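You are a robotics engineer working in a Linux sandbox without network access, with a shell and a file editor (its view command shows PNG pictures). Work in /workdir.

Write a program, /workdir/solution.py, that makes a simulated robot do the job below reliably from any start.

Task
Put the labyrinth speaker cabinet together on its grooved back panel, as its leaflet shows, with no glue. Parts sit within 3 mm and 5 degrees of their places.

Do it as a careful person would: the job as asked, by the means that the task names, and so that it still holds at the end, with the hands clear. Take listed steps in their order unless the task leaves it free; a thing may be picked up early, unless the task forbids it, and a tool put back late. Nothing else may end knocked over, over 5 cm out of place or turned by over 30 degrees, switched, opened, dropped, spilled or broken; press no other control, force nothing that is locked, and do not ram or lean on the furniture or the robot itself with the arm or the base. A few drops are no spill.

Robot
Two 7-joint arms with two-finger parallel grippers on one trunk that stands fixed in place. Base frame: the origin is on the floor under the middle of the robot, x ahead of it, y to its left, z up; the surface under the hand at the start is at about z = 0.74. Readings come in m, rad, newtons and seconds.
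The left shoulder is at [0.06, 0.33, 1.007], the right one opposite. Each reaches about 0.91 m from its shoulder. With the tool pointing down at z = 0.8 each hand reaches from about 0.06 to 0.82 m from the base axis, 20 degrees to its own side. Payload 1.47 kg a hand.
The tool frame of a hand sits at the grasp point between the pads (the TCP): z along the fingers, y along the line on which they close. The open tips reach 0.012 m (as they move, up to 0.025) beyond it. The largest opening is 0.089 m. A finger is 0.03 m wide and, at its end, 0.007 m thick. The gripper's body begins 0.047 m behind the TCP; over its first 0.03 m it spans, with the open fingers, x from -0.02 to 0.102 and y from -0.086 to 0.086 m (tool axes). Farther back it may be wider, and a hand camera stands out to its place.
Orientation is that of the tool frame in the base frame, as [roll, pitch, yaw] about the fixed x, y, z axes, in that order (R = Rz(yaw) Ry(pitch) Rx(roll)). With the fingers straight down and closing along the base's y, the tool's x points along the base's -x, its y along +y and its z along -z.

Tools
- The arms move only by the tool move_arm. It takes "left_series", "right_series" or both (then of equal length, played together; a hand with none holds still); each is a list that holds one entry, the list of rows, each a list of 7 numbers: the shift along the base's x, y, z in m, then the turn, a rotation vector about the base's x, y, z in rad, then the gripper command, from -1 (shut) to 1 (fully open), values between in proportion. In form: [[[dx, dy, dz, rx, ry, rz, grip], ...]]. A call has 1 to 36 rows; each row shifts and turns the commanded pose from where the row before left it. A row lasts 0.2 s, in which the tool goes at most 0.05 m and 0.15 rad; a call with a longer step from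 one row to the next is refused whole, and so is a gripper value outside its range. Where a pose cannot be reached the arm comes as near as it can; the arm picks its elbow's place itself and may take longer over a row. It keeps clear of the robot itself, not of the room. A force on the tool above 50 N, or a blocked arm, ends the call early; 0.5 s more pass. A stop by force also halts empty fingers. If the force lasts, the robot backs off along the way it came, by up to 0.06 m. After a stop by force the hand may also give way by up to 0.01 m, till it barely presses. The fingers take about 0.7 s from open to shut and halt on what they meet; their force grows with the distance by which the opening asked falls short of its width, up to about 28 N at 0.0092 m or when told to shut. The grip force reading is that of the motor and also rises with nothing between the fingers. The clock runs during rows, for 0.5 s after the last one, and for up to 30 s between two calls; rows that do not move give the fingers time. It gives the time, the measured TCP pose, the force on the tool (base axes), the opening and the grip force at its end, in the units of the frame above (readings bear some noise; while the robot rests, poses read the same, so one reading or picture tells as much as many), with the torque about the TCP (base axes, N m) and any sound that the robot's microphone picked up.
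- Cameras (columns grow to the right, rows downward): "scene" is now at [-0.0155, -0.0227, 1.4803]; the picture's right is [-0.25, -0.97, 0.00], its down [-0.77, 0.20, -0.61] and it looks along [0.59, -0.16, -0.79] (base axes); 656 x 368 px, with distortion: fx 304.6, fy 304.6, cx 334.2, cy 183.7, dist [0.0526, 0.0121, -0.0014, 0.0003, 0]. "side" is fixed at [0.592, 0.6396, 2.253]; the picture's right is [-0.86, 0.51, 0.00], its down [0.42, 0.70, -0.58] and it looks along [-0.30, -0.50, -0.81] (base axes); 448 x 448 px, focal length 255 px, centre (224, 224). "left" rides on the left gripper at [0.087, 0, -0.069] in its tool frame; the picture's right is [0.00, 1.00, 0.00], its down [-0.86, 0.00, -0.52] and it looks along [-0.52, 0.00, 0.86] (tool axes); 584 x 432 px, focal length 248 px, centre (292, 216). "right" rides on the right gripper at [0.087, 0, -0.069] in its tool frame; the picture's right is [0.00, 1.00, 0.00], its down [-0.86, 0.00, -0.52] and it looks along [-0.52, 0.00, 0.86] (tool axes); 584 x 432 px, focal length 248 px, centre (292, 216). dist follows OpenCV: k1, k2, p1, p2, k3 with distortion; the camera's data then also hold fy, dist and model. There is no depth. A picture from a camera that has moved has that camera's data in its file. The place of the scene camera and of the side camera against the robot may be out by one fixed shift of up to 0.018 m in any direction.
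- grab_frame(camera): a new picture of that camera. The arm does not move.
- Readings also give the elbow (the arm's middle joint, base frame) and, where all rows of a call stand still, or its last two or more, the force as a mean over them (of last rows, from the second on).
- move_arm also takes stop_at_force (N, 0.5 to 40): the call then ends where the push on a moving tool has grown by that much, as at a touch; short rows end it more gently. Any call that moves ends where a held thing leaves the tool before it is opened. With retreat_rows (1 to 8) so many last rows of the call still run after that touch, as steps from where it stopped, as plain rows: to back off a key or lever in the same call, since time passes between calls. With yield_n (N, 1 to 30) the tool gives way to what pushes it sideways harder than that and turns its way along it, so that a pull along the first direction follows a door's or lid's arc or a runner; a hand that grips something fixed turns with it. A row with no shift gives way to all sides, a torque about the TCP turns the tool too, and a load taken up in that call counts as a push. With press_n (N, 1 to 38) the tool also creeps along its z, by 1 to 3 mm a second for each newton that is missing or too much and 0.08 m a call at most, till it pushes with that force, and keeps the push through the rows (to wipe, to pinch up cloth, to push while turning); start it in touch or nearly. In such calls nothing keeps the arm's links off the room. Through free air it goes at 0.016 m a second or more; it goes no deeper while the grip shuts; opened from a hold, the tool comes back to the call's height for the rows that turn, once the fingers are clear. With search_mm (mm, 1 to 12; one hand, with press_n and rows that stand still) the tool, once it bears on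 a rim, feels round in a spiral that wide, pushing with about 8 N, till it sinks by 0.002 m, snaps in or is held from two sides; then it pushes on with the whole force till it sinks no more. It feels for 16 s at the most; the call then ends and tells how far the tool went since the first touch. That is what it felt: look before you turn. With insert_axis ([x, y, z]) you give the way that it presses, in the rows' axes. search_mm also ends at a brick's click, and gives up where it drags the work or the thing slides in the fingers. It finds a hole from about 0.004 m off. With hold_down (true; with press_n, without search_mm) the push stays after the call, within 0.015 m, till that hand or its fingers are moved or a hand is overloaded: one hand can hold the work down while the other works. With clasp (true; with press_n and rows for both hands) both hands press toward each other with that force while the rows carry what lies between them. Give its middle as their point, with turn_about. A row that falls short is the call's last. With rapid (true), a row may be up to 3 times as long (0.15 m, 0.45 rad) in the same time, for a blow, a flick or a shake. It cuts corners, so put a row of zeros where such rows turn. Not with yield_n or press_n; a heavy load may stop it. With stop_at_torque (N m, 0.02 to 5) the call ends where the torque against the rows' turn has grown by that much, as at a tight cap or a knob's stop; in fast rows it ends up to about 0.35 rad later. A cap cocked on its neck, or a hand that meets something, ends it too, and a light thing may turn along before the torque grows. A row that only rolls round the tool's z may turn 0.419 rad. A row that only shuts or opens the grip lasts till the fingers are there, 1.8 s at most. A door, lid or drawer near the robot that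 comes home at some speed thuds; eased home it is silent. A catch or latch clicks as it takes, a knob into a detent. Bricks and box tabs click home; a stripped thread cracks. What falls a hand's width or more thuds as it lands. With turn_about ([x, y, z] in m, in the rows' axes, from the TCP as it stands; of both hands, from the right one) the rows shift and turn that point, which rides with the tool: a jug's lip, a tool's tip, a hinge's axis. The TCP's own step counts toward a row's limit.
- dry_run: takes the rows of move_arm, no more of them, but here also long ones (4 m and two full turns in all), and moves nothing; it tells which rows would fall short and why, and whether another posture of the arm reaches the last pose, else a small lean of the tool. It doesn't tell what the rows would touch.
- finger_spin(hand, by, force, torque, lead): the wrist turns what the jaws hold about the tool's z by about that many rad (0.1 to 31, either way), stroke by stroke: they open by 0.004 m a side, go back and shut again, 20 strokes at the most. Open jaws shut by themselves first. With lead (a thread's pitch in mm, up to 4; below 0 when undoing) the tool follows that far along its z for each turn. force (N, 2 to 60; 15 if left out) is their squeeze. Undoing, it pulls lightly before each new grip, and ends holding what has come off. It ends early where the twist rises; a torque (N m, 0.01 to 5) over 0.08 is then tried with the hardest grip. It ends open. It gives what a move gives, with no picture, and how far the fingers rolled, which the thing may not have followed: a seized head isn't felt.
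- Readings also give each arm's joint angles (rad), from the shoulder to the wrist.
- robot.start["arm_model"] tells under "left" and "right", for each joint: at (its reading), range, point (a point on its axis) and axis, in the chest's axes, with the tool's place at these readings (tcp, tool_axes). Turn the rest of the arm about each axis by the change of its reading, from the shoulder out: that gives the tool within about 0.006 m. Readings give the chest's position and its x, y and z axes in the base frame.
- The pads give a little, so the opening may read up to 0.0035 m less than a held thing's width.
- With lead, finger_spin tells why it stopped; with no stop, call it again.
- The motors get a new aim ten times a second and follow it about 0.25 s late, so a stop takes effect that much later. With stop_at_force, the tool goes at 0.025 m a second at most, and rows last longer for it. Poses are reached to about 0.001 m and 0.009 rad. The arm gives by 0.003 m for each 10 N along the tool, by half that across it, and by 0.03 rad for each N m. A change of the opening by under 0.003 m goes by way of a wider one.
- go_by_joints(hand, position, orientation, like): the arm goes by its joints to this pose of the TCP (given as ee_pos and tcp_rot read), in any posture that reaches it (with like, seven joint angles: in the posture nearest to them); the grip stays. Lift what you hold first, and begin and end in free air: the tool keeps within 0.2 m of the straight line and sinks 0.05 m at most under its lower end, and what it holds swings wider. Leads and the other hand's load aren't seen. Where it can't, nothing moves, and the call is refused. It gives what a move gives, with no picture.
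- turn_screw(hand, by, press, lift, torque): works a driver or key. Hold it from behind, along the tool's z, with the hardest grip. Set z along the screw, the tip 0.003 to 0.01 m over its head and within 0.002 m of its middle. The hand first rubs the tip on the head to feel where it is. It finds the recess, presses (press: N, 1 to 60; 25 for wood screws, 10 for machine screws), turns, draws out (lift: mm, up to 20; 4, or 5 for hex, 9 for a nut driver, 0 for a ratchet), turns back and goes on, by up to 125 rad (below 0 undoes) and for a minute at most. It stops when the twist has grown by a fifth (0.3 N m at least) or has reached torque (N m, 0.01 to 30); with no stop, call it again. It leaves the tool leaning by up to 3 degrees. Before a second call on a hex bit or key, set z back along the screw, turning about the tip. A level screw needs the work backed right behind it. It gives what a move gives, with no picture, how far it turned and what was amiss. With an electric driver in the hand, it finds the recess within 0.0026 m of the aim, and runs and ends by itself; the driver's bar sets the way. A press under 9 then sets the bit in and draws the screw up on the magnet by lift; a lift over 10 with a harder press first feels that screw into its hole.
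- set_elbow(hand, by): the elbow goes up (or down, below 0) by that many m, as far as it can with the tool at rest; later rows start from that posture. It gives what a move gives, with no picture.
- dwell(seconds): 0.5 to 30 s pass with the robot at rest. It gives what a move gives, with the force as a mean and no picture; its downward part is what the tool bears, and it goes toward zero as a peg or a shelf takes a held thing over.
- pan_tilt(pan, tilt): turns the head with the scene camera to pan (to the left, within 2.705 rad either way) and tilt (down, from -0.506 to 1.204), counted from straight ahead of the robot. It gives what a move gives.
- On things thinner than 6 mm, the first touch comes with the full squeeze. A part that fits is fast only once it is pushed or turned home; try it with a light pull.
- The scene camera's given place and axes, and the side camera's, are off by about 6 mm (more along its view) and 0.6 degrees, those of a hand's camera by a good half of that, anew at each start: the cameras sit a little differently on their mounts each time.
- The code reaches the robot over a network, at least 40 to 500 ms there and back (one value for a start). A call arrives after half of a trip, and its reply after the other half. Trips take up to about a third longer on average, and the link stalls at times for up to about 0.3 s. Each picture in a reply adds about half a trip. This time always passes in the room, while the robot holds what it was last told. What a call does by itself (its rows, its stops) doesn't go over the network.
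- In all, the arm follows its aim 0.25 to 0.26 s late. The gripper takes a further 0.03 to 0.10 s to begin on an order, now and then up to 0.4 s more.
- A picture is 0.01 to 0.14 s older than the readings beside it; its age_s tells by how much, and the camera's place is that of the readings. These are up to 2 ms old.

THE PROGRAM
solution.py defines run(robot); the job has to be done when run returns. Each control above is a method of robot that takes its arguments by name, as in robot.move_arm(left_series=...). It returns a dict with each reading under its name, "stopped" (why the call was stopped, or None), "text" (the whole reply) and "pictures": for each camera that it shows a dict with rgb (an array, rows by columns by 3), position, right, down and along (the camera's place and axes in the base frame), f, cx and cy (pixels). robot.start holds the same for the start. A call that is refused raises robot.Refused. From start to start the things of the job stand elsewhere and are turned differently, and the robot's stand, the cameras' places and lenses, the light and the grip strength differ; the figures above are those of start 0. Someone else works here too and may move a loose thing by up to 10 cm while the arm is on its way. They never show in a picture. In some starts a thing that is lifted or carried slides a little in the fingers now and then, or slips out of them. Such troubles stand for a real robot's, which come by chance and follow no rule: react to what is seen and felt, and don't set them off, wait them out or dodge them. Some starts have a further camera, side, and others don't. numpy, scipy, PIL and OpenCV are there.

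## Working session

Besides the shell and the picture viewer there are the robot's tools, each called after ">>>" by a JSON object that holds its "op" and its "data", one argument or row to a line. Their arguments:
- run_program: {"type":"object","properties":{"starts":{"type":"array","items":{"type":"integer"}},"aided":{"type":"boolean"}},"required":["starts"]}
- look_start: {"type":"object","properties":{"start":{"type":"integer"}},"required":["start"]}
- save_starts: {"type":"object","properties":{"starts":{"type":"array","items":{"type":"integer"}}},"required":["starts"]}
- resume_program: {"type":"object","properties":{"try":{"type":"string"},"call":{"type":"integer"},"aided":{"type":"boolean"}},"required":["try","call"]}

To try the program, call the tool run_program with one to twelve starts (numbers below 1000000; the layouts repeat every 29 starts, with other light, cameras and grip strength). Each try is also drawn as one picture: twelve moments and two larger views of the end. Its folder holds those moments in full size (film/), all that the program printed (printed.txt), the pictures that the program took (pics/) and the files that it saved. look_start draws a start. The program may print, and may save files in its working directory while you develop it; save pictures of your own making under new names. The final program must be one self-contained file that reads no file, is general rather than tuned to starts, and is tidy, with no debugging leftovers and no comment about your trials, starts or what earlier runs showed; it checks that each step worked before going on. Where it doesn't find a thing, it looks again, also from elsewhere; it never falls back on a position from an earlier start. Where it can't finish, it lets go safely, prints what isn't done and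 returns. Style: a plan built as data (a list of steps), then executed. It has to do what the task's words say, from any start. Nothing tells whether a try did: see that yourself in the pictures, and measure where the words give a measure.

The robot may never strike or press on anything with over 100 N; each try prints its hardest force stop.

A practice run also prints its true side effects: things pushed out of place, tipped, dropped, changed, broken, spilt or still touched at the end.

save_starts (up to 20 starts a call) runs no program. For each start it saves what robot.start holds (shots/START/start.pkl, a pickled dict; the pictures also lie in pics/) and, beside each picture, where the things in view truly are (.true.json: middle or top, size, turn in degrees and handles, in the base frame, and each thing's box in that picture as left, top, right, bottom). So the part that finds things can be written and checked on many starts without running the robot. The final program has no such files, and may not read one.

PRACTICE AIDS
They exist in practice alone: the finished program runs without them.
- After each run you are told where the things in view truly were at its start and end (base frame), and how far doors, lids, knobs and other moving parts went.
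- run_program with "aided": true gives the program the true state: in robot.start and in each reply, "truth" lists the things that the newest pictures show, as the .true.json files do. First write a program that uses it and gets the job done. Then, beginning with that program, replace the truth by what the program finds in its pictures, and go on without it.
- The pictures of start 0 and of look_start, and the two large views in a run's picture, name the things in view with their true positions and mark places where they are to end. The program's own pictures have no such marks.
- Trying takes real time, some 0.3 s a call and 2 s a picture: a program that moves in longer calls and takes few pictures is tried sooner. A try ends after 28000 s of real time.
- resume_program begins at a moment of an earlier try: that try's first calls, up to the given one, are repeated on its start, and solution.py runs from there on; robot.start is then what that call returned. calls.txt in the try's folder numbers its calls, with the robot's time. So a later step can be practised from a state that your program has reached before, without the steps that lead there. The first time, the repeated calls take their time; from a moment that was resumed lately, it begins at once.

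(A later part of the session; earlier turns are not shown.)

```bash
cd /workdir && sed -n 1,300p src/g_bench.py
```

```text
# ---------------------------------------------------------------- the bench: looking, moving, picking

KIT = [(PANEL, 0.0075, []), (BAFFLE, 0.034, []), (RACK, 0.01, IN_RACK), (BLOCK, 0.01, IN_BLOCK),
       (DAMPER, 0.023, []), (DAMPER, 0.023, [])]
SURVEY_EYES = {'left': [(0.47, 0.01, 1.18), (0.65, 0.19, 1.15), (0.67, 0.37, 1.15)],
               'right': [(0.47, -0.05, 1.18), (0.65, -0.25, 1.15), (0.62, -0.47, 1.15)]}
SURVEY_SHIFTS = [(0, 0, 0), (-0.05, 0.07, -0.04), (-0.08, -0.07, 0.03)]
# Heading from the arm's bearing, pitch, distance, and where the camera aims beside the panel's middle.
CALIBRATION_LOOKS = [(30, 10, 0.26, (0, 0.11, 0)), (100, 0, 0.17, (0, -0.06, 0)), (170, 15, 0.22, (-0.03, 0.1, 0)),
                     (200, -15, 0.19, (0, 0, 0)), (250, 0, 0.25, (0, -0.11, 0))]
OPEN_AIR_X = 0.77
FAINT_DOWEL, PLAIN_DOWEL = 0.2, 0.42


def looking_at(point, heading, pitch, distance):
    """The tool pose whose camera sees the point from that distance, clear of the fingers."""
    axes = spin(UP * heading) @ spin((0, pitch, 0)) @ DOWNWARD
    camera = pose(axes=axes) @ CAMERA_MOUNT
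    return pose(point - unit(camera[:3, 2] - 0.2 * camera[:3, 1]) * distance - camera[:3, 3], axes=axes)


class Bench:
    def __init__(self, robot):
        self.robot = robot
        self.arms = [Arm(robot, name, self.report) for name in ('left', 'right')]
        self.bodies, self.missing, self.failed_grasps, self.hemmed_in = [], [], [], []
        self.panel = self.clutter = None

    def report(self, reply):
        for arm in self.arms:
            arm.read(reply)

    def other(self, arm):
        return self.arms[arm is self.arms[0]]

    def riders(self, body):
        return [other for other in self.bodies if other.carrier is body]

    # -------- moving

    def bulk(self, arm):
        """Points on the hand and its load, in the tool frame."""
        points = gripper_points(WIDEST if arm.grip > 0.07 else 0.03)
        return np.vstack([points, apply(arm.load.T, arm.load.shape.corners)]) if arm.load else points

    def above_all(self, arm, T):
        """The pose raised till the hand and its load pass over everything, and within reach."""
        points = self.bulk(arm)
        tops = [apply(b.where(), b.shape.corners)[:, 2].max() for b in self.bodies if not b.in_hand()]
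        lack = max(tops + [0.81]) + 0.02 - apply(T, points)[:, 2].min()
        return arm.within_reach(raised(T, max(lack, 0)))

    def route(self, arm, goal):
        """The paths up, over and down to a pose, which turn only where there is room."""
        start, end = self.above_all(arm, arm.aim), self.above_all(arm, goal)
        turning = np.linalg.norm(gap(start, end)[1]) > 0.4
        limit = OPEN_AIR_X - np.linalg.norm(self.bulk(arm)[:, :2], axis=1).max()
        first, last = [shifted(T, AXES[0] * min(limit - T[0, 3], 0) * turning) for T in (start, end)]
        rise = arm.line(arm.aim, start, 0.02) + [start] + arm.line(start, first)
        over = [self.above_all(arm, T) for T in arm.swing(first, last)] or [last]
        return rise, over, arm.line(last, end) + [end] + arm.line(end, goal, 0.02)

    def travel(self, arm, goal, alone=True):
        if alone:
            self.park(self.other(arm))
        rise, over, sink = self.route(arm, goal)
        stop = None
        if not (arm.at_ease() or arm.load) or not arm.can_follow(rise + over + sink):
            first, last = [arm.within_reach(raised(T, max(0.98 - T[2, 3], 0)), 0.02) for T in (rise[-1], over[-1])]
            stop = arm.send(rise + arm.line(rise[-1], first)) or arm.fly(last)
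            rise, over, sink = self.route(arm, goal)
        stop = stop or arm.send(rise + over + sink)
        if stop:
            self.failed_grasps.append((arm, goal))
            raise Trouble(f'the {arm.name} arm did not get there: {stop}')

    def park(self, arm):
        if np.linalg.norm(gap(arm.aim, arm.parking)[0]) > 0.1:
            self.travel(arm, arm.parking, alone=False)

    def bad_luck(self, arm, tools):
        """An extra cost for tool poses near those that have failed."""
        cost = np.zeros(tools.shape[:-2])
        for hand, T in self.failed_grasps:
            near = np.linalg.norm(tools[..., :3, 3] - T[:3, 3], axis=-1) < 0.09
            cost += 3 * (hand is arm) * near * (np.abs(tools[..., :3, :3] - T[:3, :3]).max((-1, -2)) < 0.15)
        return cost

    # -------- looking

    def picture(self, arm):
        return View(arm, self.robot.grab_frame(camera=arm.name)['pictures'][arm.name], self.arms)

    def look(self, arm, T, alone=True):
        self.travel(arm, self.above_all(arm, arm.within_reach(T, 0.02)), alone)
        return self.picture(arm)

    def survey(self, aside=(0, 0, 0)):
        """Pictures of the whole table from above."""
        views = []
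        for arm in self.arms:
            if not arm.load:
                arm.grip = WIDEST
                axes = spin(UP * arm.side * 90 * DEG) @ spin((0, 20 * DEG, 0)) @ DOWNWARD
                views += [self.look(arm, pose(eye - axes @ CAMERA_MOUNT[:3, 3] + aside, axes=axes))
                          for eye in SURVEY_EYES[arm.name]]
        return views

    def calibrate(self):
        """Finds how each camera sits on its hand, by looking at the panel from all round."""
        views, middle = [], self.panel.T[:3, 3]
        for arm in self.arms[::-1]:
            for turn, pitch, distance, aside in CALIBRATION_LOOKS:
                heading = arm.bearing(pose(middle, axes=DOWNWARD)) + arm.side * turn * DEG
                views.append(self.look(arm, looking_at(middle + spin(UP * heading) @ aside, heading, pitch * DEG, distance)))
        fit(self.panel, views, self.bodies, ON_TABLE, (12, 10, 8, 6, 4, 3, 2, 1.5, 1.5), self.arms)
        checks = [fit(replace(self.panel), [view], self.bodies, SEATED * 1e-2, (1.5,)) for view in views]
        if min(check.support for check in checks if check.count > 100) < 0.45:
            raise Trouble('does not show alike from all sides', self.panel)

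    def search(self, body, riders, views, area=BENCH):
        """Looks for a body that stands as before, at any place and turn. Tells whether it was found."""
        shape = composite(body.shape, [(r.shape, r.T) for r in riders]) if riders else body.shape
        sights = [Sight(view, self.bodies) for view in views]
        step = np.clip(shape.half.max() / 12, 5 * MM, 8 * MM)
        poses, scores = climb(shape, scatter(shape, body.T[:3, :3], body.T[2, 3], sights, step, area), sights, step)
        if not len(poses) or scores[0] < 0.4:
            return False
        body.T = poses[0]
        self.bodies += [body] + riders
        fit(body, views, self.bodies, reaches=(4, 3, 2, 1.5))
        return True

    def find_kit(self):
        """Looks for the whole kit, if need be anew from elsewhere."""
        for aside in SURVEY_SHIFTS:
            try:
                return self.make_out_kit(self.survey(aside))
            except Trouble as trouble:
                print(trouble)
                self.bodies = []
        raise Trouble('the kit cannot be found')

    def make_out_kit(self, views):
        for arm in self.arms:
            arm.mount = CAMERA_MOUNT.copy()
            warmth = np.concatenate([view.warmth[:245].ravel() for view in views if view.arm is arm])
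            arm.cast = np.median(warmth[np.abs(warmth) < 0.3])
        for shape, height, riders in KIT:
            body = Body(shape, pose(UP * (TABLE + height)))
            if not self.search(body, [Body(s, T.copy(), body, SEATED if s is DOWEL else ON_TABLE) for s, T in riders], views):
                raise Trouble(f'found no {shape.name}')
            if shape is PANEL:
                self.panel = body
                fit(body, views, self.bodies, ON_TABLE, (8, 6, 4, 3, 2), self.arms)
                self.calibrate()
            if shape is BAFFLE:
                self.bodies.append(Body(REST, body.T @ UNDER_BAFFLE))
        self.clutter = Clutter([Sight(view, self.bodies) for view in views])

    def refit(self, body, views, least=0.5):
        """Corrects a body's pose by the pictures; it is missing if they do not show it there."""
        before = body.T.copy()
        for reaches in ((5, 3, 2, 1.5, 1.5), (14, 10, 7, 5, 3, 2, 1.5, 1.5)):
            body.T = before.copy()
            if fit(body, views, self.bodies, body.play, reaches).support >= least:
                return
        body.T = before
        raise Trouble('is not where it was', body)

    def sight_dowel(self, part, views):
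        """Corrects the pose of a loose dowel by close pictures, and tells whether they show it."""
        sights = [Sight(view, [b for b in self.bodies if b is not part]) for view in views]
        yaws = np.arange(0, np.pi, 0.15) if abs(part.T[2, 2]) < 0.2 else [0]
        turned = [turned_about(part.T[:3, 3], UP * yaw) @ part.T for yaw in yaws]
        shifts = grid(range(-16, 17, 2), range(-16, 17, 2), [0]) * MM
        nearby = np.array([shifted(T, shift) for T in turned for shift in shifts])
        poses, scores = climb(DOWEL, nearby, sights, 3 * MM, ANY_WAY if part.play is FREE else LEVEL, 10)
        if scores[0] > PLAIN_DOWEL:
            part.T = min(poses[0] @ np.array(FLIPS), key=lambda T: np.linalg.norm(gap(T, part.T)[1]))
        return scores[0] > PLAIN_DOWEL

    def check_hold(self, part, views):
        """Corrects a held part's pose by the pictures, allowing that it has slid or has only seemed to."""
        before, fits = part.T, []
        downhill = unit(-part.carrier.T[2, :3] * (1, 0, 1))
        play = IN_HAND * (1, 1, 1, 5 if part.shape is BAFFLE else 1, 1, 1)
        gripped = pose(inverse(part.carrier.grasp.T)[:3, 3], axes=before[:3, :3])
        starts = [(T, 0, (2, 1.5, 1.5)) for T in (before, gripped)]
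        starts += [(shifted(before, downhill * slide), 0.06 * (slide > 0), (8, 5, 3, 2, 1.5, 1.5))
                   for slide in np.r_[0, 3:16:1.5] * MM]
        for start, doubt, reaches in starts:
            part.T = start
            result = fit(part, views, self.bodies, play, reaches)
            doubt += min(40 * np.linalg.norm(gap(start, part.T)[0]), 0.15)
            fits.append((result.merit - doubt, result.support, part.T))
        _, support, part.T = max(fits, key=lambda entry: entry[0])
        if support < 0.6 and fit(part, views, self.bodies, np.array(FREE) / 2, (5, 3, 2, 1.5, 1.5)).support < 0.65:
            part.T = before
            raise Astray('has moved in the fingers', part)

    def check_seat(self, board, views):
        """Corrects the pose of a board on the panel by whether its ends are in the groove or on the rim."""
        if board.shape not in BOARDS or board.carrier is not self.panel:
            return
        before, fits = board.T, []
        flat = pose(np.r_[before[:2, 3], BOARD_HEIGHT], axes=board.shape.laid_flat(before))
        for first, second in grid(*[(0, GROOVE_DEPTH / 2)] * 2):
            board.T = raised(flat, first + second) @ twist(np.r_[0, 0, 0, 0, (first - second) / board.shape.half[0], 0])
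            result = fit(board, views, self.bodies, ON_RIM, (4, 3, 2, 1.5, 1.5))
            fits.append((result.merit - 0.06 * (first + second > 0), result, board.T))
        _, result, T = max(fits, key=lambda entry: entry[0])
        changed = abs(T[2, 3] - before[2, 3]) > 2 * MM and result.count >= 60 and result.support > 0.6
        board.T = T if changed else before

    # -------- finding things again

    def look_around(self, point, distance=0.28):
        """Pictures of a place from three sides."""
        arm = min((a for a in self.arms if not a.load), key=lambda a: np.linalg.norm(point - a.shoulder))
        arm.grip = WIDEST
        bearing = arm.bearing(pose(point, axes=DOWNWARD))
        looks = [looking_at(point, bearing + arm.side * turn * DEG, pitch * DEG, distance)
                 for turn, pitch in ((70, 12), (165, 0), (260, 12))]
        return [self.look(arm, T) for T in looks[::1 if arm.joints[6] < 0 else -1]]

    def lose(self, body):
        riders = self.riders(body)
        body.pass_to(None)
        self.bodies = [b for b in self.bodies if b is not body and b not in riders]
        self.missing.append((body, riders))

    def audit(self, views, point, suspect=None):
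        """Corrects the poses of all that stands near the point, and gives up as missing what is not there."""
        for body in sorted(self.bodies, key=lambda b: b.carrier is not None):
            faint = body.shape is REST or (body.shape is DOWEL and getattr(body.carrier, 'shape', None) is not BLOCK)
            far = np.linalg.norm((body.where()[:3, 3] - point)[:2]) > 0.16
            if faint or far or body not in self.bodies or body.in_hand():
                continue
            self.check_seat(body, views)
            before = body.T
            result = fit(body, views, self.bodies, body.play, (3, 2, 1.5))
            if result.count < 100 or result.support < 0.6:
                body.T = before
            if result.count >= 60 and result.support < (0.6 if body is suspect else 0.35):
                self.lose(body)

    def guesses(self, part, views, area):
        """The likeliest poses of a fallen part with their scores: first those lying flat, then those leaning."""
        shape, sights, last = part.shape, [Sight(view, self.bodies) for view in views], part.T[None]
        terrain, step = Terrain(self.bodies), np.clip(shape.half.max() / 8, 3 * MM, 12 * MM)
        for leaning, spacing in ((False, step), (True, 1.5 * step)):
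            places = grid(np.arange(*area[:, 0], spacing), np.arange(*area[:, 1], spacing))
            poses = strew(shape, terrain, sights, places[self.clutter.depth_at(places) < 0.004], spacing, leaning)
            if shape is DOWEL:
                low = poses[:, 2, 3] - DOWEL.depth_below(poses) < TABLE + 0.065
                yield climb(shape, poses[low], sights, step, ANY_WAY if leaning else LEVEL, 60)
            else:
                yield climb(shape, np.concatenate([poses, last]), sights, step, ANY_WAY, 60)

    def search_fallen(self, part, views, area):
        """Looks for a board or damper that may lie in any way. Returns the pictures if they show it."""
        shape, terrain, fits = part.shape, Terrain(self.bodies), []
        for poses, scores in self.guesses(part, views, area):
            for T, score in zip(poses[scores > 0.2][:4], scores):
                for flip in [flip for flip in FLIPS if (T @ flip)[2, 2] > 0] if shape is BAFFLE else FLIPS[:1]:
                    part.T = T @ flip
                    for play, bonus in ((FREE, 0), (ON_TABLE, 0.04)):
                        result = fit(part, views, self.bodies, play, (5, 3, 2, 1.5, 1.5))
                        if result.support > 0.55:
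                            fits.append((result.merit + 0.2 * score + bonus, result.support, part.T, play))
                        part.T = terrain.bedded(shape, part.T)
            fits.sort(key=lambda entry: -entry[0])
            if fits and fits[0][1] > 0.8:
                break
        if fits:
            part.T, part.play = fits[0][2:]
            part.T[2, 3] = max(part.T[2, 3], TABLE + shape.depth_below(part.T))
            self.find_holes(part, views)
        return views if fits else None

    def search_dowel(self, part, views, area):
        """Looks for a dowel, and returns the close pictures that confirm it. One that
        fell right over its hole in the block is felt for there first."""
        for block, (_, T) in [(b, hole) for b in self.bodies if b.shape is BLOCK for hole in IN_BLOCK]:
            last, *others = [np.linalg.norm((block.T @ T - S)[:2, 3]) for S in [part.T]
                             + [b.where() for b in self.riders(block)] + [S for _, S in self.failed_grasps]]
            if last < 0.01 and min(others, default=1) > 0.02:
                part.T, part.carrier, part.play = T, block, SEATED
                return views
        for (poses, scores), play in zip(self.guesses(part, views, area), (ON_TABLE, FREE)):
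            for T in distinct(DOWEL, poses[scores > FAINT_DOWEL], scores[scores > FAINT_DOWEL], 3, 0.03, True)[0]:
                part.T, part.play = T, play
                close = self.look_around(T[:3, 3], 0.17)
                if self.sight_dowel(part, close):
                    return close
        return None
```

```bash
cd /workdir && sed -n 301,530p src/g_bench.py
```

```text
    def find_holes(self, part, views):
        """Turns the pose of a long wall over if its holes are on the other edge, and tells whether it did."""
        same, other = [sum(view.hole_darkness(part, part.where(view.tools) @ flip, self.bodies)
                           for view in views) for flip in FLIPS[::2]]
        if part.shape is LONG_WALL and other > same:
            part.T = part.T @ FLIPS[2]
            return True
        return False

    def seek(self, views, area):
        """Searches an area in the pictures for all that is missing."""
        for body, riders in list(self.missing):
            last = body.T
            if body.shape not in HANDLING:
                found = self.search(body, riders, views, area)
            elif found := (self.search_dowel if body.shape is DOWEL else self.search_fallen)(body, views, area):
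                body.sightings = tuple(found)
                self.bodies += [body] + riders
            if found:
                self.missing.remove((body, riders))
            else:
                body.T = last

    def withdraw(self, arm):
        """Takes a hand up and out of the work."""
        if not arm.load and arm.grip < arm.opening - 3 * MM:
            arm.set_grip(min(arm.opening + 0.01, WIDEST))
        if self.above_all(arm, arm.aim)[2, 3] > arm.aim[2, 3] + MM:
            arm.feel(arm.within_reach(backed(arm.aim, 0.02)), 12)
            arm.move(self.above_all(arm, arm.aim))

    def unload(self, arm):
        """Sets down what a hand holds, however that lies in the fingers."""
        self.withdraw(arm)
        if arm.load:
            part = arm.load
            stands = self.free_stands(part, stances=[pose(axes=part.shape.laid_flat(DOWNWARD @ part.T[:3, :3]))])
            self.set_down(part, min(stands, key=lambda T: arm.strain(T @ inverse(part.T))), blind=True)

    def recover(self, trouble):
        """After a setback, clears the hands and finds out anew where things are."""
        body = trouble and trouble.body
        if isinstance(trouble, (Astray, Blocked)) and body.in_hand():
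            self.unload(body.carrier)
        elif isinstance(trouble, Blocked):
            return self.set_free(body)
        loose_dowel = body and body.shape is DOWEL and (body.sightings or not body.carrier)
        if body in self.bodies and (isinstance(trouble, Astray) or loose_dowel):
            self.lose(body)
        for arm in self.arms:
            self.withdraw(arm)
        if body and not self.missing:
            point = np.r_[body.where()[:2, 3], TABLE + 0.03]
            self.audit(self.look_around(point), point, body)
        return self.find_missing()

    def find_missing(self):
        """Looks where things were last, then all over the table, then into the cabinet and under the baffle."""
        for _ in range(2):
            if self.missing:
                self.search_around(self.missing[0][0].T[:2, 3])
        for aside in SURVEY_SHIFTS:
            if self.missing:
                self.seek(self.survey(aside), BENCH)
        for end in (-0.06, 0.06):
            if self.missing and self.panel in self.bodies:
                self.search_around(apply(self.panel.T, (end, 0, 0))[:2])
        for baffle in [b for b in self.bodies if b.shape is BAFFLE and self.missing and self.panel in self.bodies]:
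            before = replace(baffle)
            self.put_aside(baffle, before)
            self.search_around(before.where()[:2, 3])
        if self.missing:
            raise Trouble('is nowhere to be seen', self.missing[0][0])

    def search_around(self, place):
        point = np.r_[place, TABLE + 0.03]
        views = self.look_around(point)
        self.seek(views, np.clip(place + np.array([[-0.13], [0.13]]), *BENCH))
        self.audit(views, point)

    def set_free(self, part):
        """Drags a part to where the fingers can get at it, or else takes away what is in their way."""
        planner, clearing = Planner(self, part, [[part.where()]]), Body(CLEARING, pose(part.where()[:3, 3]))
        self.hemmed_in.append(part)
        if drag := self.hemmed_in.count(part) % 3 and planner.choose_drag():
            return self.drag(part, *drag)
        for other in planner.in_the_way() + [part]:
            self.put_aside(other, clearing)

    def drag(self, part, arm, tool, shift):
        arm.grip = 0
        self.travel(arm, self.above_all(arm, tool))
        arm.feel(raised(tool, -0.01), 2)
        start = arm.aim
        arm.send([start] * 4 + arm.line(start, shifted(start, shift), 0.005), press_n=5, **PRESS_DOWN)
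        self.lose(part)
        part.T = shifted(part.T, gap(start, arm.T)[0])
        arm.move(self.above_all(arm, arm.aim))

    def clear_hands(self):
        for task, arm in [(task, arm) for task in (self.unload, self.park) for arm in self.arms]:
            try:
                task(arm)
            except (Trouble, self.robot.Refused) as trouble:
                print(f'The {arm.name} hand is not clear: {trouble}')

    # -------- picking and setting down

    def close_on(self, arm, part, grasp):
        """From the look at a part to holding it."""
        tool = part.where() @ grasp.T
        arm.move(backed(tool, 0.035), still=0)
        stopped = arm.feel(tool, 6) or arm.settle(tool, min(grasp.width / 12, MM), tries=3) or arm.set_grip(0)
        if stopped or not -4.5 * MM < arm.opening - grasp.width < 2 * MM + grasp.slack:
            self.failed_grasps.append((arm, tool))
            arm.set_grip(grasp.opening)
            arm.feel(arm.within_reach(backed(tool, 0.06)), 12)
            raise Trouble('does not come between the fingers', part)
        if isinstance(part.carrier, Arm):
            part.carrier.load = None
        for dowel in [b for b in self.bodies if b.shape is DOWEL and b.carrier is part.carrier is self.panel]:
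            if dowel is not part and dowel.distance_from(part) < -MM:
                dowel.pass_to(part)
        part.pass_to(arm)
        nominal = inverse(grasp.T)
        shift, turn = gap(nominal, part.T)
        part.T = pose(nominal[:3, 3] + shift * (1, 0, 1), axes=spin(turn * (0, 1, 0)) @ nominal[:3, :3])
        arm.load, arm.grasp = part, grasp

    def pick(self, part, arm, grasp, symmetry):
        """Picks a part up, unless a close look shows it so far off that the grasp has to be chosen anew."""
        part.T = part.T @ symmetry
        arm.grip, expected = grasp.opening, part.where()
        if part.shape is DOWEL and not part.carrier:
            view = self.look(arm, looking_at(expected[:3, 3], heading_of(expected @ grasp.T), 15 * DEG, 0.16))
            if not self.sight_dowel(part, [view, *part.sightings[:2 * (part.play is FREE)]]):
                raise Astray('is not where it was', part)
        self.travel(arm, arm.within_reach(backed(expected @ grasp.T, 0.075)))
        view = self.picture(arm)
        if part.carrier:
            self.refit(part.carrier, [view])
        if part.shape is not DOWEL:
            self.refit(part, [view, *part.sightings])
        shift, turn = gap(expected, part.where())
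        if np.linalg.norm(shift) > 6 * MM or np.linalg.norm(turn) > 8 * DEG:
            return
        self.close_on(arm, part, grasp)
        part.play, part.sightings = ON_TABLE, ()
        if arm.feel(arm.within_reach(raised(arm.aim, 0.016), 0.002), 15):
            raise Trouble('is caught', part)

    def release(self, arm):
        """Opens the fingers a little and draws them back along themselves."""
        arm.set_grip(max(arm.grasp.width, arm.opening) + 0.01)
        arm.feel(backed(arm.aim, 0.012), 8)
        arm.move(arm.within_reach(backed(arm.aim, 0.06)))

    def free_stands(self, part, *avoid, stances=None):
        """Poses at which a part could stand clear of all else: the baffle on its rest or the rack, if it can."""
        shape, found = part.shape, []
        others = [b for b in self.bodies if part not in (b, b.carrier)] + [Body(CABINET, self.panel.T), *avoid]
        floors = [(apply(b.where(), grid(*[np.linspace(-1, 1, 9)] * 2, [1]) * (b.shape.half - (0.02, 0.02, 0))), b)
                  for base in (REST, RACK) for b in others if b.shape is base and shape is BAFFLE]
        floors.append((grid(np.arange(0.33, 0.7, 0.03), np.arange(-0.39, 0.4, 0.03), [TABLE]), None))
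        for places, base in floors:
            for stance, yaw in product(stances or HANDLING[shape].stances, np.arange(6) * 30 * DEG):
                poses = np.array([pose(p + UP * shape.depth_below(stance), yaw) @ stance for p in places])
                points = apply(poses, shape.skin[::1 + len(shape.skin) // 300])
                room = np.min([box_distance(points, b.where(), b.shape.half).min(1) for b in others if b is not base]
                              + [-self.clutter.depth_at(points).max(1), points[..., 0].min(1) - 0.27], axis=0)
                aside = np.linalg.norm(places[:, :2] - (base.where()[:2, 3] if base else (0.46, 0)), axis=1)
                merit = 3 * np.minimum(room, 0.07) - aside * (6 if base else 0.5)
                found += list(distinct(shape, poses[room > 0.025], merit[room > 0.025], 3, 0.1)[0])
            if found:
                return found
        raise Trouble('has no free place to be set down on', part)

    def set_down(self, part, stand, blind=False):
        arm = part.carrier
        self.travel(arm, self.above_all(arm, stand @ inverse(part.T)))
        if not blind and part.shape is not DOWEL:
            self.check_hold(part, [self.picture(arm)])
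        tool = stand @ inverse(part.T)
        arm.move(raised(tool, 0.05 if blind else 0.015))
        arm.feel(raised(tool, -0.004), 3)
        arm.let_go()
        self.release(arm)
        part.T = pose(np.r_[part.T[:2, 3], stand[2, 3]], axes=stand[:3, :3])

    def hand_over(self, part, grasp, offer):
        giver, taker = part.carrier, self.other(part.carrier)
        self.travel(giver, offer @ inverse(part.T))
        taker.grip = grasp.opening
        self.travel(taker, backed(part.where() @ grasp.T, 0.12), alone=False)
        taker.move(backed(part.where() @ grasp.T, 0.07))
        self.check_hold(part, [self.picture(taker), self.picture(giver)])
        self.close_on(taker, part, grasp)
        giver.set_grip(giver.grasp.opening)
        giver.move(backed(giver.aim, 0.1))

    def deliver(self, part, entries, fitting=True):
        """Gets the part into a hand that can take it through one of the entries, and returns that one's index."""
        for _ in range(8):
            planner = Planner(self, part, entries, fitting)
            if not isinstance(part.carrier, Arm):
                self.pick(part, *planner.choose_pick())
                continue
            move, symmetry, target = planner.choose_move()
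            part.T = part.T @ inverse(symmetry)
            if move == 'enter':
                return target
            if move == 'set down':
                self.set_down(part, target)
            else:
                self.hand_over(part, *target)
        raise Trouble('does not come into the right grasp', part)

    def make_room(self, parts):
        """With both hands free, puts aside those of the parts that reach into the space of the cabinet."""
        for part in sorted(parts, key=lambda b: -b.where()[2, 3]):
            if part.distance_from(Body(CABINET, self.panel.T)) < 0.015 and not any(arm.load for arm in self.arms):
                self.put_aside(part)

    def put_aside(self, part, *avoid):
        stands = self.free_stands(part, *avoid)
        self.set_down(part, stands[self.deliver(part, [[T] for T in stands], fitting=False)])
```

```bash
cd /workdir && cat src/h_steps.py
```

```text
# ---------------------------------------------------------------- putting parts in their places

MOST_SETBACKS = 8


class Fitting:
    """A way to put a part in its seat. Poses here are those of the part, relative to the seat."""
    play, obstructions = SEATED, ()

    def __init__(self, bench, part, step):
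        self.bench, self.part, self.step = bench, part, step
        self.place = step.seat
        self.arm = None

    def seat(self):
        return self.bench.panel.T @ self.place

    def tool(self, T):
        return self.seat() @ T @ inverse(self.part.T)

    def offset(self):
        return inverse(self.seat()) @ self.part.where()

    def carry_out(self):
        self.prepare()
        entry = self.bench.deliver(self.part, [[self.seat() @ T for T in entry] for entry in self.entries()])
        self.arm = self.part.carrier
        try:
            self.put(entry)
            self.arm.let_go()
        except Astray:
            if self.arm.load or np.linalg.norm(self.offset()[:2, 3]) > 0.015:
                raise
        self.bench.release(self.arm)
        self.part.carrier, self.part.T, self.part.play = self.bench.panel, self.place.copy(), self.play
        for dowel in self.bench.riders(self.part):
            dowel.pass_to(self.bench.panel)
        self.check()
        if not self.step.holds(self.bench, self.part):
            raise Trouble('does not sit in its place', self.part)

    def prepare(self):
        self.bench.make_room([b for b in self.bench.bodies if b is not self.part and not b.carrier
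                              and (b.sightings or b.shape in self.obstructions)])

    def look(self):
        view = self.bench.picture(self.arm)
        self.bench.check_hold(self.part, [view])
        self.bench.refit(self.bench.panel, [view])
        return view

    def come_over(self, T):
        """Brings the part over the pose T, and looks."""
        self.bench.travel(self.arm, self.bench.above_all(self.arm, self.tool(T)))
        self.look()
        self.arm.move(self.bench.above_all(self.arm, self.tool(T)), still=0)

    def check(self):
        """Measures how the part sits, from above and from the side, once the fingers are off it."""
        arm, bench = self.arm, self.bench
        aside = arm.aim[:3, 1] * np.copysign(0.1, arm.aim[:3, 1] @ (arm.shoulder - arm.aim[:3, 3]))
        views = [bench.picture(arm), bench.look(arm, shifted(arm.aim, aside))]
        bench.refit(bench.panel, views)
        bench.check_seat(self.part, views)
        bench.refit(self.part, views)


class Dropping(Fitting):
    """A damper is lowered between two dividers."""
    play = SEATED * (1, 4, 2, 2, 2, 8)

    def entries(self):
        return [[np.eye(4)]]

    def put(self, entry):
        self.come_over(np.eye(4))
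        for aside in (0, 0, 1, -1, 2, -2):
            self.arm.feel(self.tool(pose((0, 0, 0.06))), 5)
            self.look()
            self.arm.settle(self.tool(pose((aside * MM, 0, 0.057))), 0.4 * MM)
            self.arm.feel(self.tool(pose((aside * MM, 0, -0.003))), 4)
            if self.offset()[2, 3] < 2 * MM:
                return
            self.arm.feel(raised(self.arm.aim, 0.06 - self.offset()[2, 3]), 8)
        raise Trouble('does not take the damper', self.bench.panel)


class Tilting(Fitting):
    """A part comes down tilted, so that one edge of it finds its way in first, and is then pressed
    through a row of stations into its seat, which lies depth deeper. Heights count from the rim."""
    sides, before = (1, -1), ()
    asides = ((0, 0), (0, 0), (-1.5, 0), (1.5, 0), (0, 1), (0, -1))
    precision, enough = 0.35 * MM, 3 * MM

    def entries(self):
        return [[self.tilted(side, self.stations[0], 0), np.eye(4)] for side in self.sides]

    def descend(self, T):
        """Sinks the part to just over the pose, and finds out whether it has slid in the fingers."""
        self.arm.feel(self.tool(raised(T, 3 * MM)), 3)
        self.look()

    def press(self, poses, force=4, still=3):
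        """Leads the part through the poses, all at its present height, while pushing it down."""
        tools = [self.tool(T) for T in poses]
        path = [T for a, b in zip([self.arm.aim] + tools, tools) for T in self.arm.line(a, b, 0.005) + [b] * 2]
        self.arm.send(path, still, press_n=force, **PRESS_DOWN)

    def sunk(self):
        return self.depth - self.heights().min()

    def work_in(self, target):
        self.press([target(station, -self.sunk()) for station in self.stations[1:]])
        return self.sunk() > 3 * MM

    def put(self, entry):
        arm, side = self.arm, self.sides[entry]
        route = self.before + self.stations[:1]
        self.come_over(self.tilted(side, route[0], 6 * MM))
        arm.move(self.tool(self.tilted(side, route[0], 0.016)), still=0)
        for attempt, aside in enumerate(self.asides):
            def target(station, height):
                return shifted(self.tilted(side, station, height), np.r_[aside, 0] * MM)

            self.descend(target(route[0], 2 * MM))
            for station in route:
                if arm.settle(self.tool(target(station, 2 * MM)), self.precision, 1.3 * self.part.shape.half.max()):
                    raise Trouble(f'is not clear for the {self.part.shape.name}', self.bench.panel)
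            arm.feel(self.tool(target(self.stations[0], -5 * MM)), 1.5)
            if self.work_in(target):
                self.press([], 9, 10)
                if self.heights().max() < self.enough + attempt * 0.6 * MM:
                    return
            arm.feel(raised(arm.aim, max(self.sunk(), 0) + 6 * MM), 12)
        raise Trouble(f'does not take the {self.part.shape.name}', self.bench.panel)


class Slotting(Tilting):
    """A board slides till its lowest edge meets the side of its groove, and is then set upright.
    Stations: along, across (mm), roll, pitch (degrees)."""
    depth, precision, enough = GROOVE_DEPTH, 0.6 * MM, 1.8 * MM

    def tilted(self, side, station, height):
        along, across, roll, pitch = station
        corner = self.part.shape.half * (1, side, -1)
        return (pose((along * MM, side * across * MM, self.depth + height))
                @ turned_about(corner, (0, pitch * DEG, 0)) @ turned_about(corner, (-side * roll * DEG, 0, 0)))

    def heights(self):
        return apply(self.offset(), self.part.shape.corners[::2])[:, 2] + self.part.shape.half[2]


class DividerSlotting(Slotting):
    stations = ((-2, -1.5, 12, 0), (-2, 1, 12, 0), (-2, 0.3, 0, 0), (1, 0, 0, 0), (0, 0, 0, 0))


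class ShortWallSlotting(Slotting):
    stations = ((0, -2, 12, 0), (0, 1, 12, 0), (0, 0, 0, 0))
    obstructions = (BAFFLE,)


class LongWallSlotting(ShortWallSlotting):
    """It leans outwards, and first squares the ends of the boards that already stand."""
    sides = (1,)
    before = ((-1.5, 5, 12, 1),)
    stations = ((-1.5, -1.5, 12, 1), (1, -1.5, 12, 1), (0.3, 0.7, 12, 0), (0, 0, 0, 0))

    def look(self):
        if self.bench.find_holes(self.part, [super().look()]):
            raise Trouble('is upside down', self.part)


class Pegging(Tilting):
    """A dowel, which the fingers hide, leans along the wall and slides to the rim of its hole.
    Stations: along (mm), pitch (degrees)."""
    depth, enough = 16 * MM, 12 * MM
    stations = ((-2, 16), (0.7, 16), (0.3, 0), (0, 0))

    def tilted(self, side, station, height):
        along, pitch = station
        corner = DOWEL.half * (side, 0, -1)
        return pose((side * along * MM, 0, self.depth + height)) @ turned_about(corner, (0, side * pitch * DEG, 0))

    def entries(self):
        return [[self.tilted(side, self.stations[0], 0), self.tilted(side, self.stations[-1], 0)] for side in self.sides]

    def heights(self):
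        T = self.offset()
        return np.array([T[2, 3] - DOWEL.depth_below(T) + DOWEL.half[2]])

    def look(self):
        bench, view = self.bench, self.bench.picture(self.arm)
        bench.refit(bench.panel, [view])
        mouth = Body(MOUTH, pose(np.r_[self.step.seat[:2, 3], 31.5 * MM]), bench.panel)
        fit(mouth, [view], [b for b in bench.bodies if b.shape is not LONG_WALL], MOUTH_PLAY, (4, 3, 2, 1.5))
        self.place = pose(np.r_[mouth.T[:2, 3], self.step.seat[2, 3]])

    def descend(self, T):
        self.arm.feel(self.tool(raised(T, 0.012)), 3)
        self.look()
        if self.arm.feel(self.tool(T), 1.5):
            self.part.T = self.part.T @ pose((0, 0, self.depth - self.heights()[0] - 0.5 * MM))
            self.arm.feel(raised(self.arm.aim, 2 * MM), 8)

    def check(self):
        """Pushes the dowel home with the shut fingertips, and takes its height from where they stop."""
        arm = self.arm
        arm.set_grip(0)
        top = pose(apply(self.seat(), (0, 0, DOWEL.half[2])) + UP * finger_reach(0), axes=tool_axes(heading_of(arm.T)))
        arm.move(raised(top, 0.018))
        if arm.feel(raised(top, -6 * MM), 3):
            arm.send([], still=5, press_n=8)
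        excess = arm.T[2, 3] - top[2, 3]
        arm.move(raised(arm.aim, 0.03))
        if excess < -2.5 * MM:
            raise Astray('is not in its hole', self.part)
        self.part.T = raised(self.part.T, excess)


class Capping(Tilting):
    """The baffle comes down with its free end raised, catches the two dowels by the hand, and is
    laid flat. Stations: along (mm), pitch (degrees)."""
    play, depth, sides = FREE, 14 * MM, (1,)
    stations = ((2, 10), (0, 0))
    # For each end, its stations and the height (mm) under which its dowels have entered.
    ends = ((((1.5, 10), (-0.8, 10)), 11), (((0, 5), (0, 2)), 9))
    shakes = ((0, 0), (0.7, -0.2), (-0.7, 0.2), (0, 0.5), (0, -0.5), (1, 0.3), (-1, -0.3))

    def tilted(self, side, station, height):
        along, pitch = station
        return pose((along * MM, 0, self.depth + height)) @ turned_about((0.088, 0, -0.006), (0, pitch * DEG, 0))

    def heights(self):
        return apply(self.offset(), [(0.088, 0, -0.006), (-0.085, 0, -0.006)])[:, 2] + 0.006

    def work_in(self, target):
        """Shakes one end after the other, across (mm) and round (degrees), till it sinks."""
        for end, (stations, entered) in enumerate(self.ends):
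            for across, yaw in self.shakes:
                shake = pose((0, across * MM, 0)) @ turned_about((0.085, 0, 0), UP * yaw * DEG)
                self.press([shake @ target(station, -self.sunk()) for station in stations])
                if self.heights()[end] < entered * MM:
                    break
            else:
                return False
        return super().work_in(target)

    def inspect(self):
        middle = self.seat()[:3, 3]
        views = self.bench.look_around(middle)
        self.bench.audit(views, middle)
        if set(undone(self.bench)) - {self.step}:
            raise Trouble('the cabinet is not as it was left')
        return views

    def prepare(self):
        """Inspects the cabinet while it is open, as the baffle will hide it."""
        self.inspect()

    def look(self):
        self.bench.check_hold(self.part, [self.bench.picture(self.arm)])

    def check(self):
        self.bench.refit(self.part, self.inspect(), 0.7)


@dataclass(eq=False)
class Step:
    name: str
    shape: Shape
    seat: np.ndarray
    fitting: type

    def holds(self, bench, part):
        """Whether the part sits in this step's seat."""
        shift, turn = gap(self.seat, part.T)
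        rise = (apply(part.T, self.shape.corners) - apply(self.seat, self.shape.corners))[:, 2].max()
        return (part.shape is self.shape and part.carrier is bench.panel and rise < 3.5 * MM
                and np.linalg.norm(shift) < 2.5 * MM and np.linalg.norm(turn) < 4 * DEG)

    def done(self, bench):
        return any(self.holds(bench, part) for part in bench.bodies)


def seat(x, y, z, yaw=0):
    return pose(np.array([x, y, z]) * MM, yaw * DEG)


PLAN = [
    Step('first divider', DIVIDER, seat(-38, -18.8, 31.5, 90), DividerSlotting),
    Step('second divider', DIVIDER, seat(12, 18.8, 31.5, -90), DividerSlotting),
    Step('third divider', DIVIDER, seat(62, -18.8, 31.5, 90), DividerSlotting),
    Step('first damper', DAMPER, seat(-13, 0, 30.5), Dropping),
    Step('second damper', DAMPER, seat(37, 0, 30.5), Dropping),
    Step('first short wall', SHORT_WALL, seat(-109, 0, 31.5, 90), ShortWallSlotting),
    Step('second short wall', SHORT_WALL, seat(109, 0, 31.5, -90), ShortWallSlotting),
    Step('first long wall', LONG_WALL, seat(0, -69, 31.5, 180), LongWallSlotting),
    Step('second long wall', LONG_WALL, seat(0, 69, 31.5), LongWallSlotting),
    Step('first dowel', DOWEL, seat(-85, -69, 60.5), Pegging),
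    Step('second dowel', DOWEL, seat(85, -69, 60.5), Pegging),
    Step('third dowel', DOWEL, seat(85, 69, 60.5), Pegging),
    Step('fourth dowel', DOWEL, seat(-85, 69, 60.5), Pegging),
    Step('baffle', BAFFLE, seat(0, 0, 67.5), Capping),
]


def carry_out(bench, step):
    """Takes the part that is most in the way, or else the nearest one, to the step's seat."""
    for held in [arm.load for arm in bench.arms if arm.load and arm.load.shape is not step.shape]:
        bench.put_aside(held)
    loose = [b for b in bench.bodies if b.shape is step.shape and not any(s.holds(bench, b) for s in PLAN)]
    part = min(loose, key=lambda b: (not isinstance(b.carrier, Arm), b.carrier is not bench.panel,
                                     not b.sightings, b.where()[0, 3]))
    step.fitting(bench, part, step).carry_out()


def undone(bench):
    return [step for step in PLAN if not step.done(bench)]


def assemble(bench):
    """Works through the plan. After a setback it finds out how things stand, and goes on from there."""
    setback, setbacks = None, dict.fromkeys(PLAN, 0)
    while setback or undone(bench):
        step = (undone(bench) or PLAN[-1:])[0]
        try:
            if setback or bench.missing:
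                bench.recover(setback)
                setback = None
            else:
                carry_out(bench, step)
        except Trouble as trouble:
            print(f'{step.name}: {trouble}')
            setback = trouble
            setbacks[step] += 1
            if setbacks[step] > MOST_SETBACKS:
                raise


def run(robot):
    bench = Bench(robot)
    try:
        bench.find_kit()
        assemble(bench)
    except Exception as trouble:
        print(f'Cannot go on: {trouble}')
    bench.clear_hands()
    names = ', '.join(step.name for step in undone(bench))
    print(f'Not done: {names}' if names else 'The cabinet is assembled.')
```

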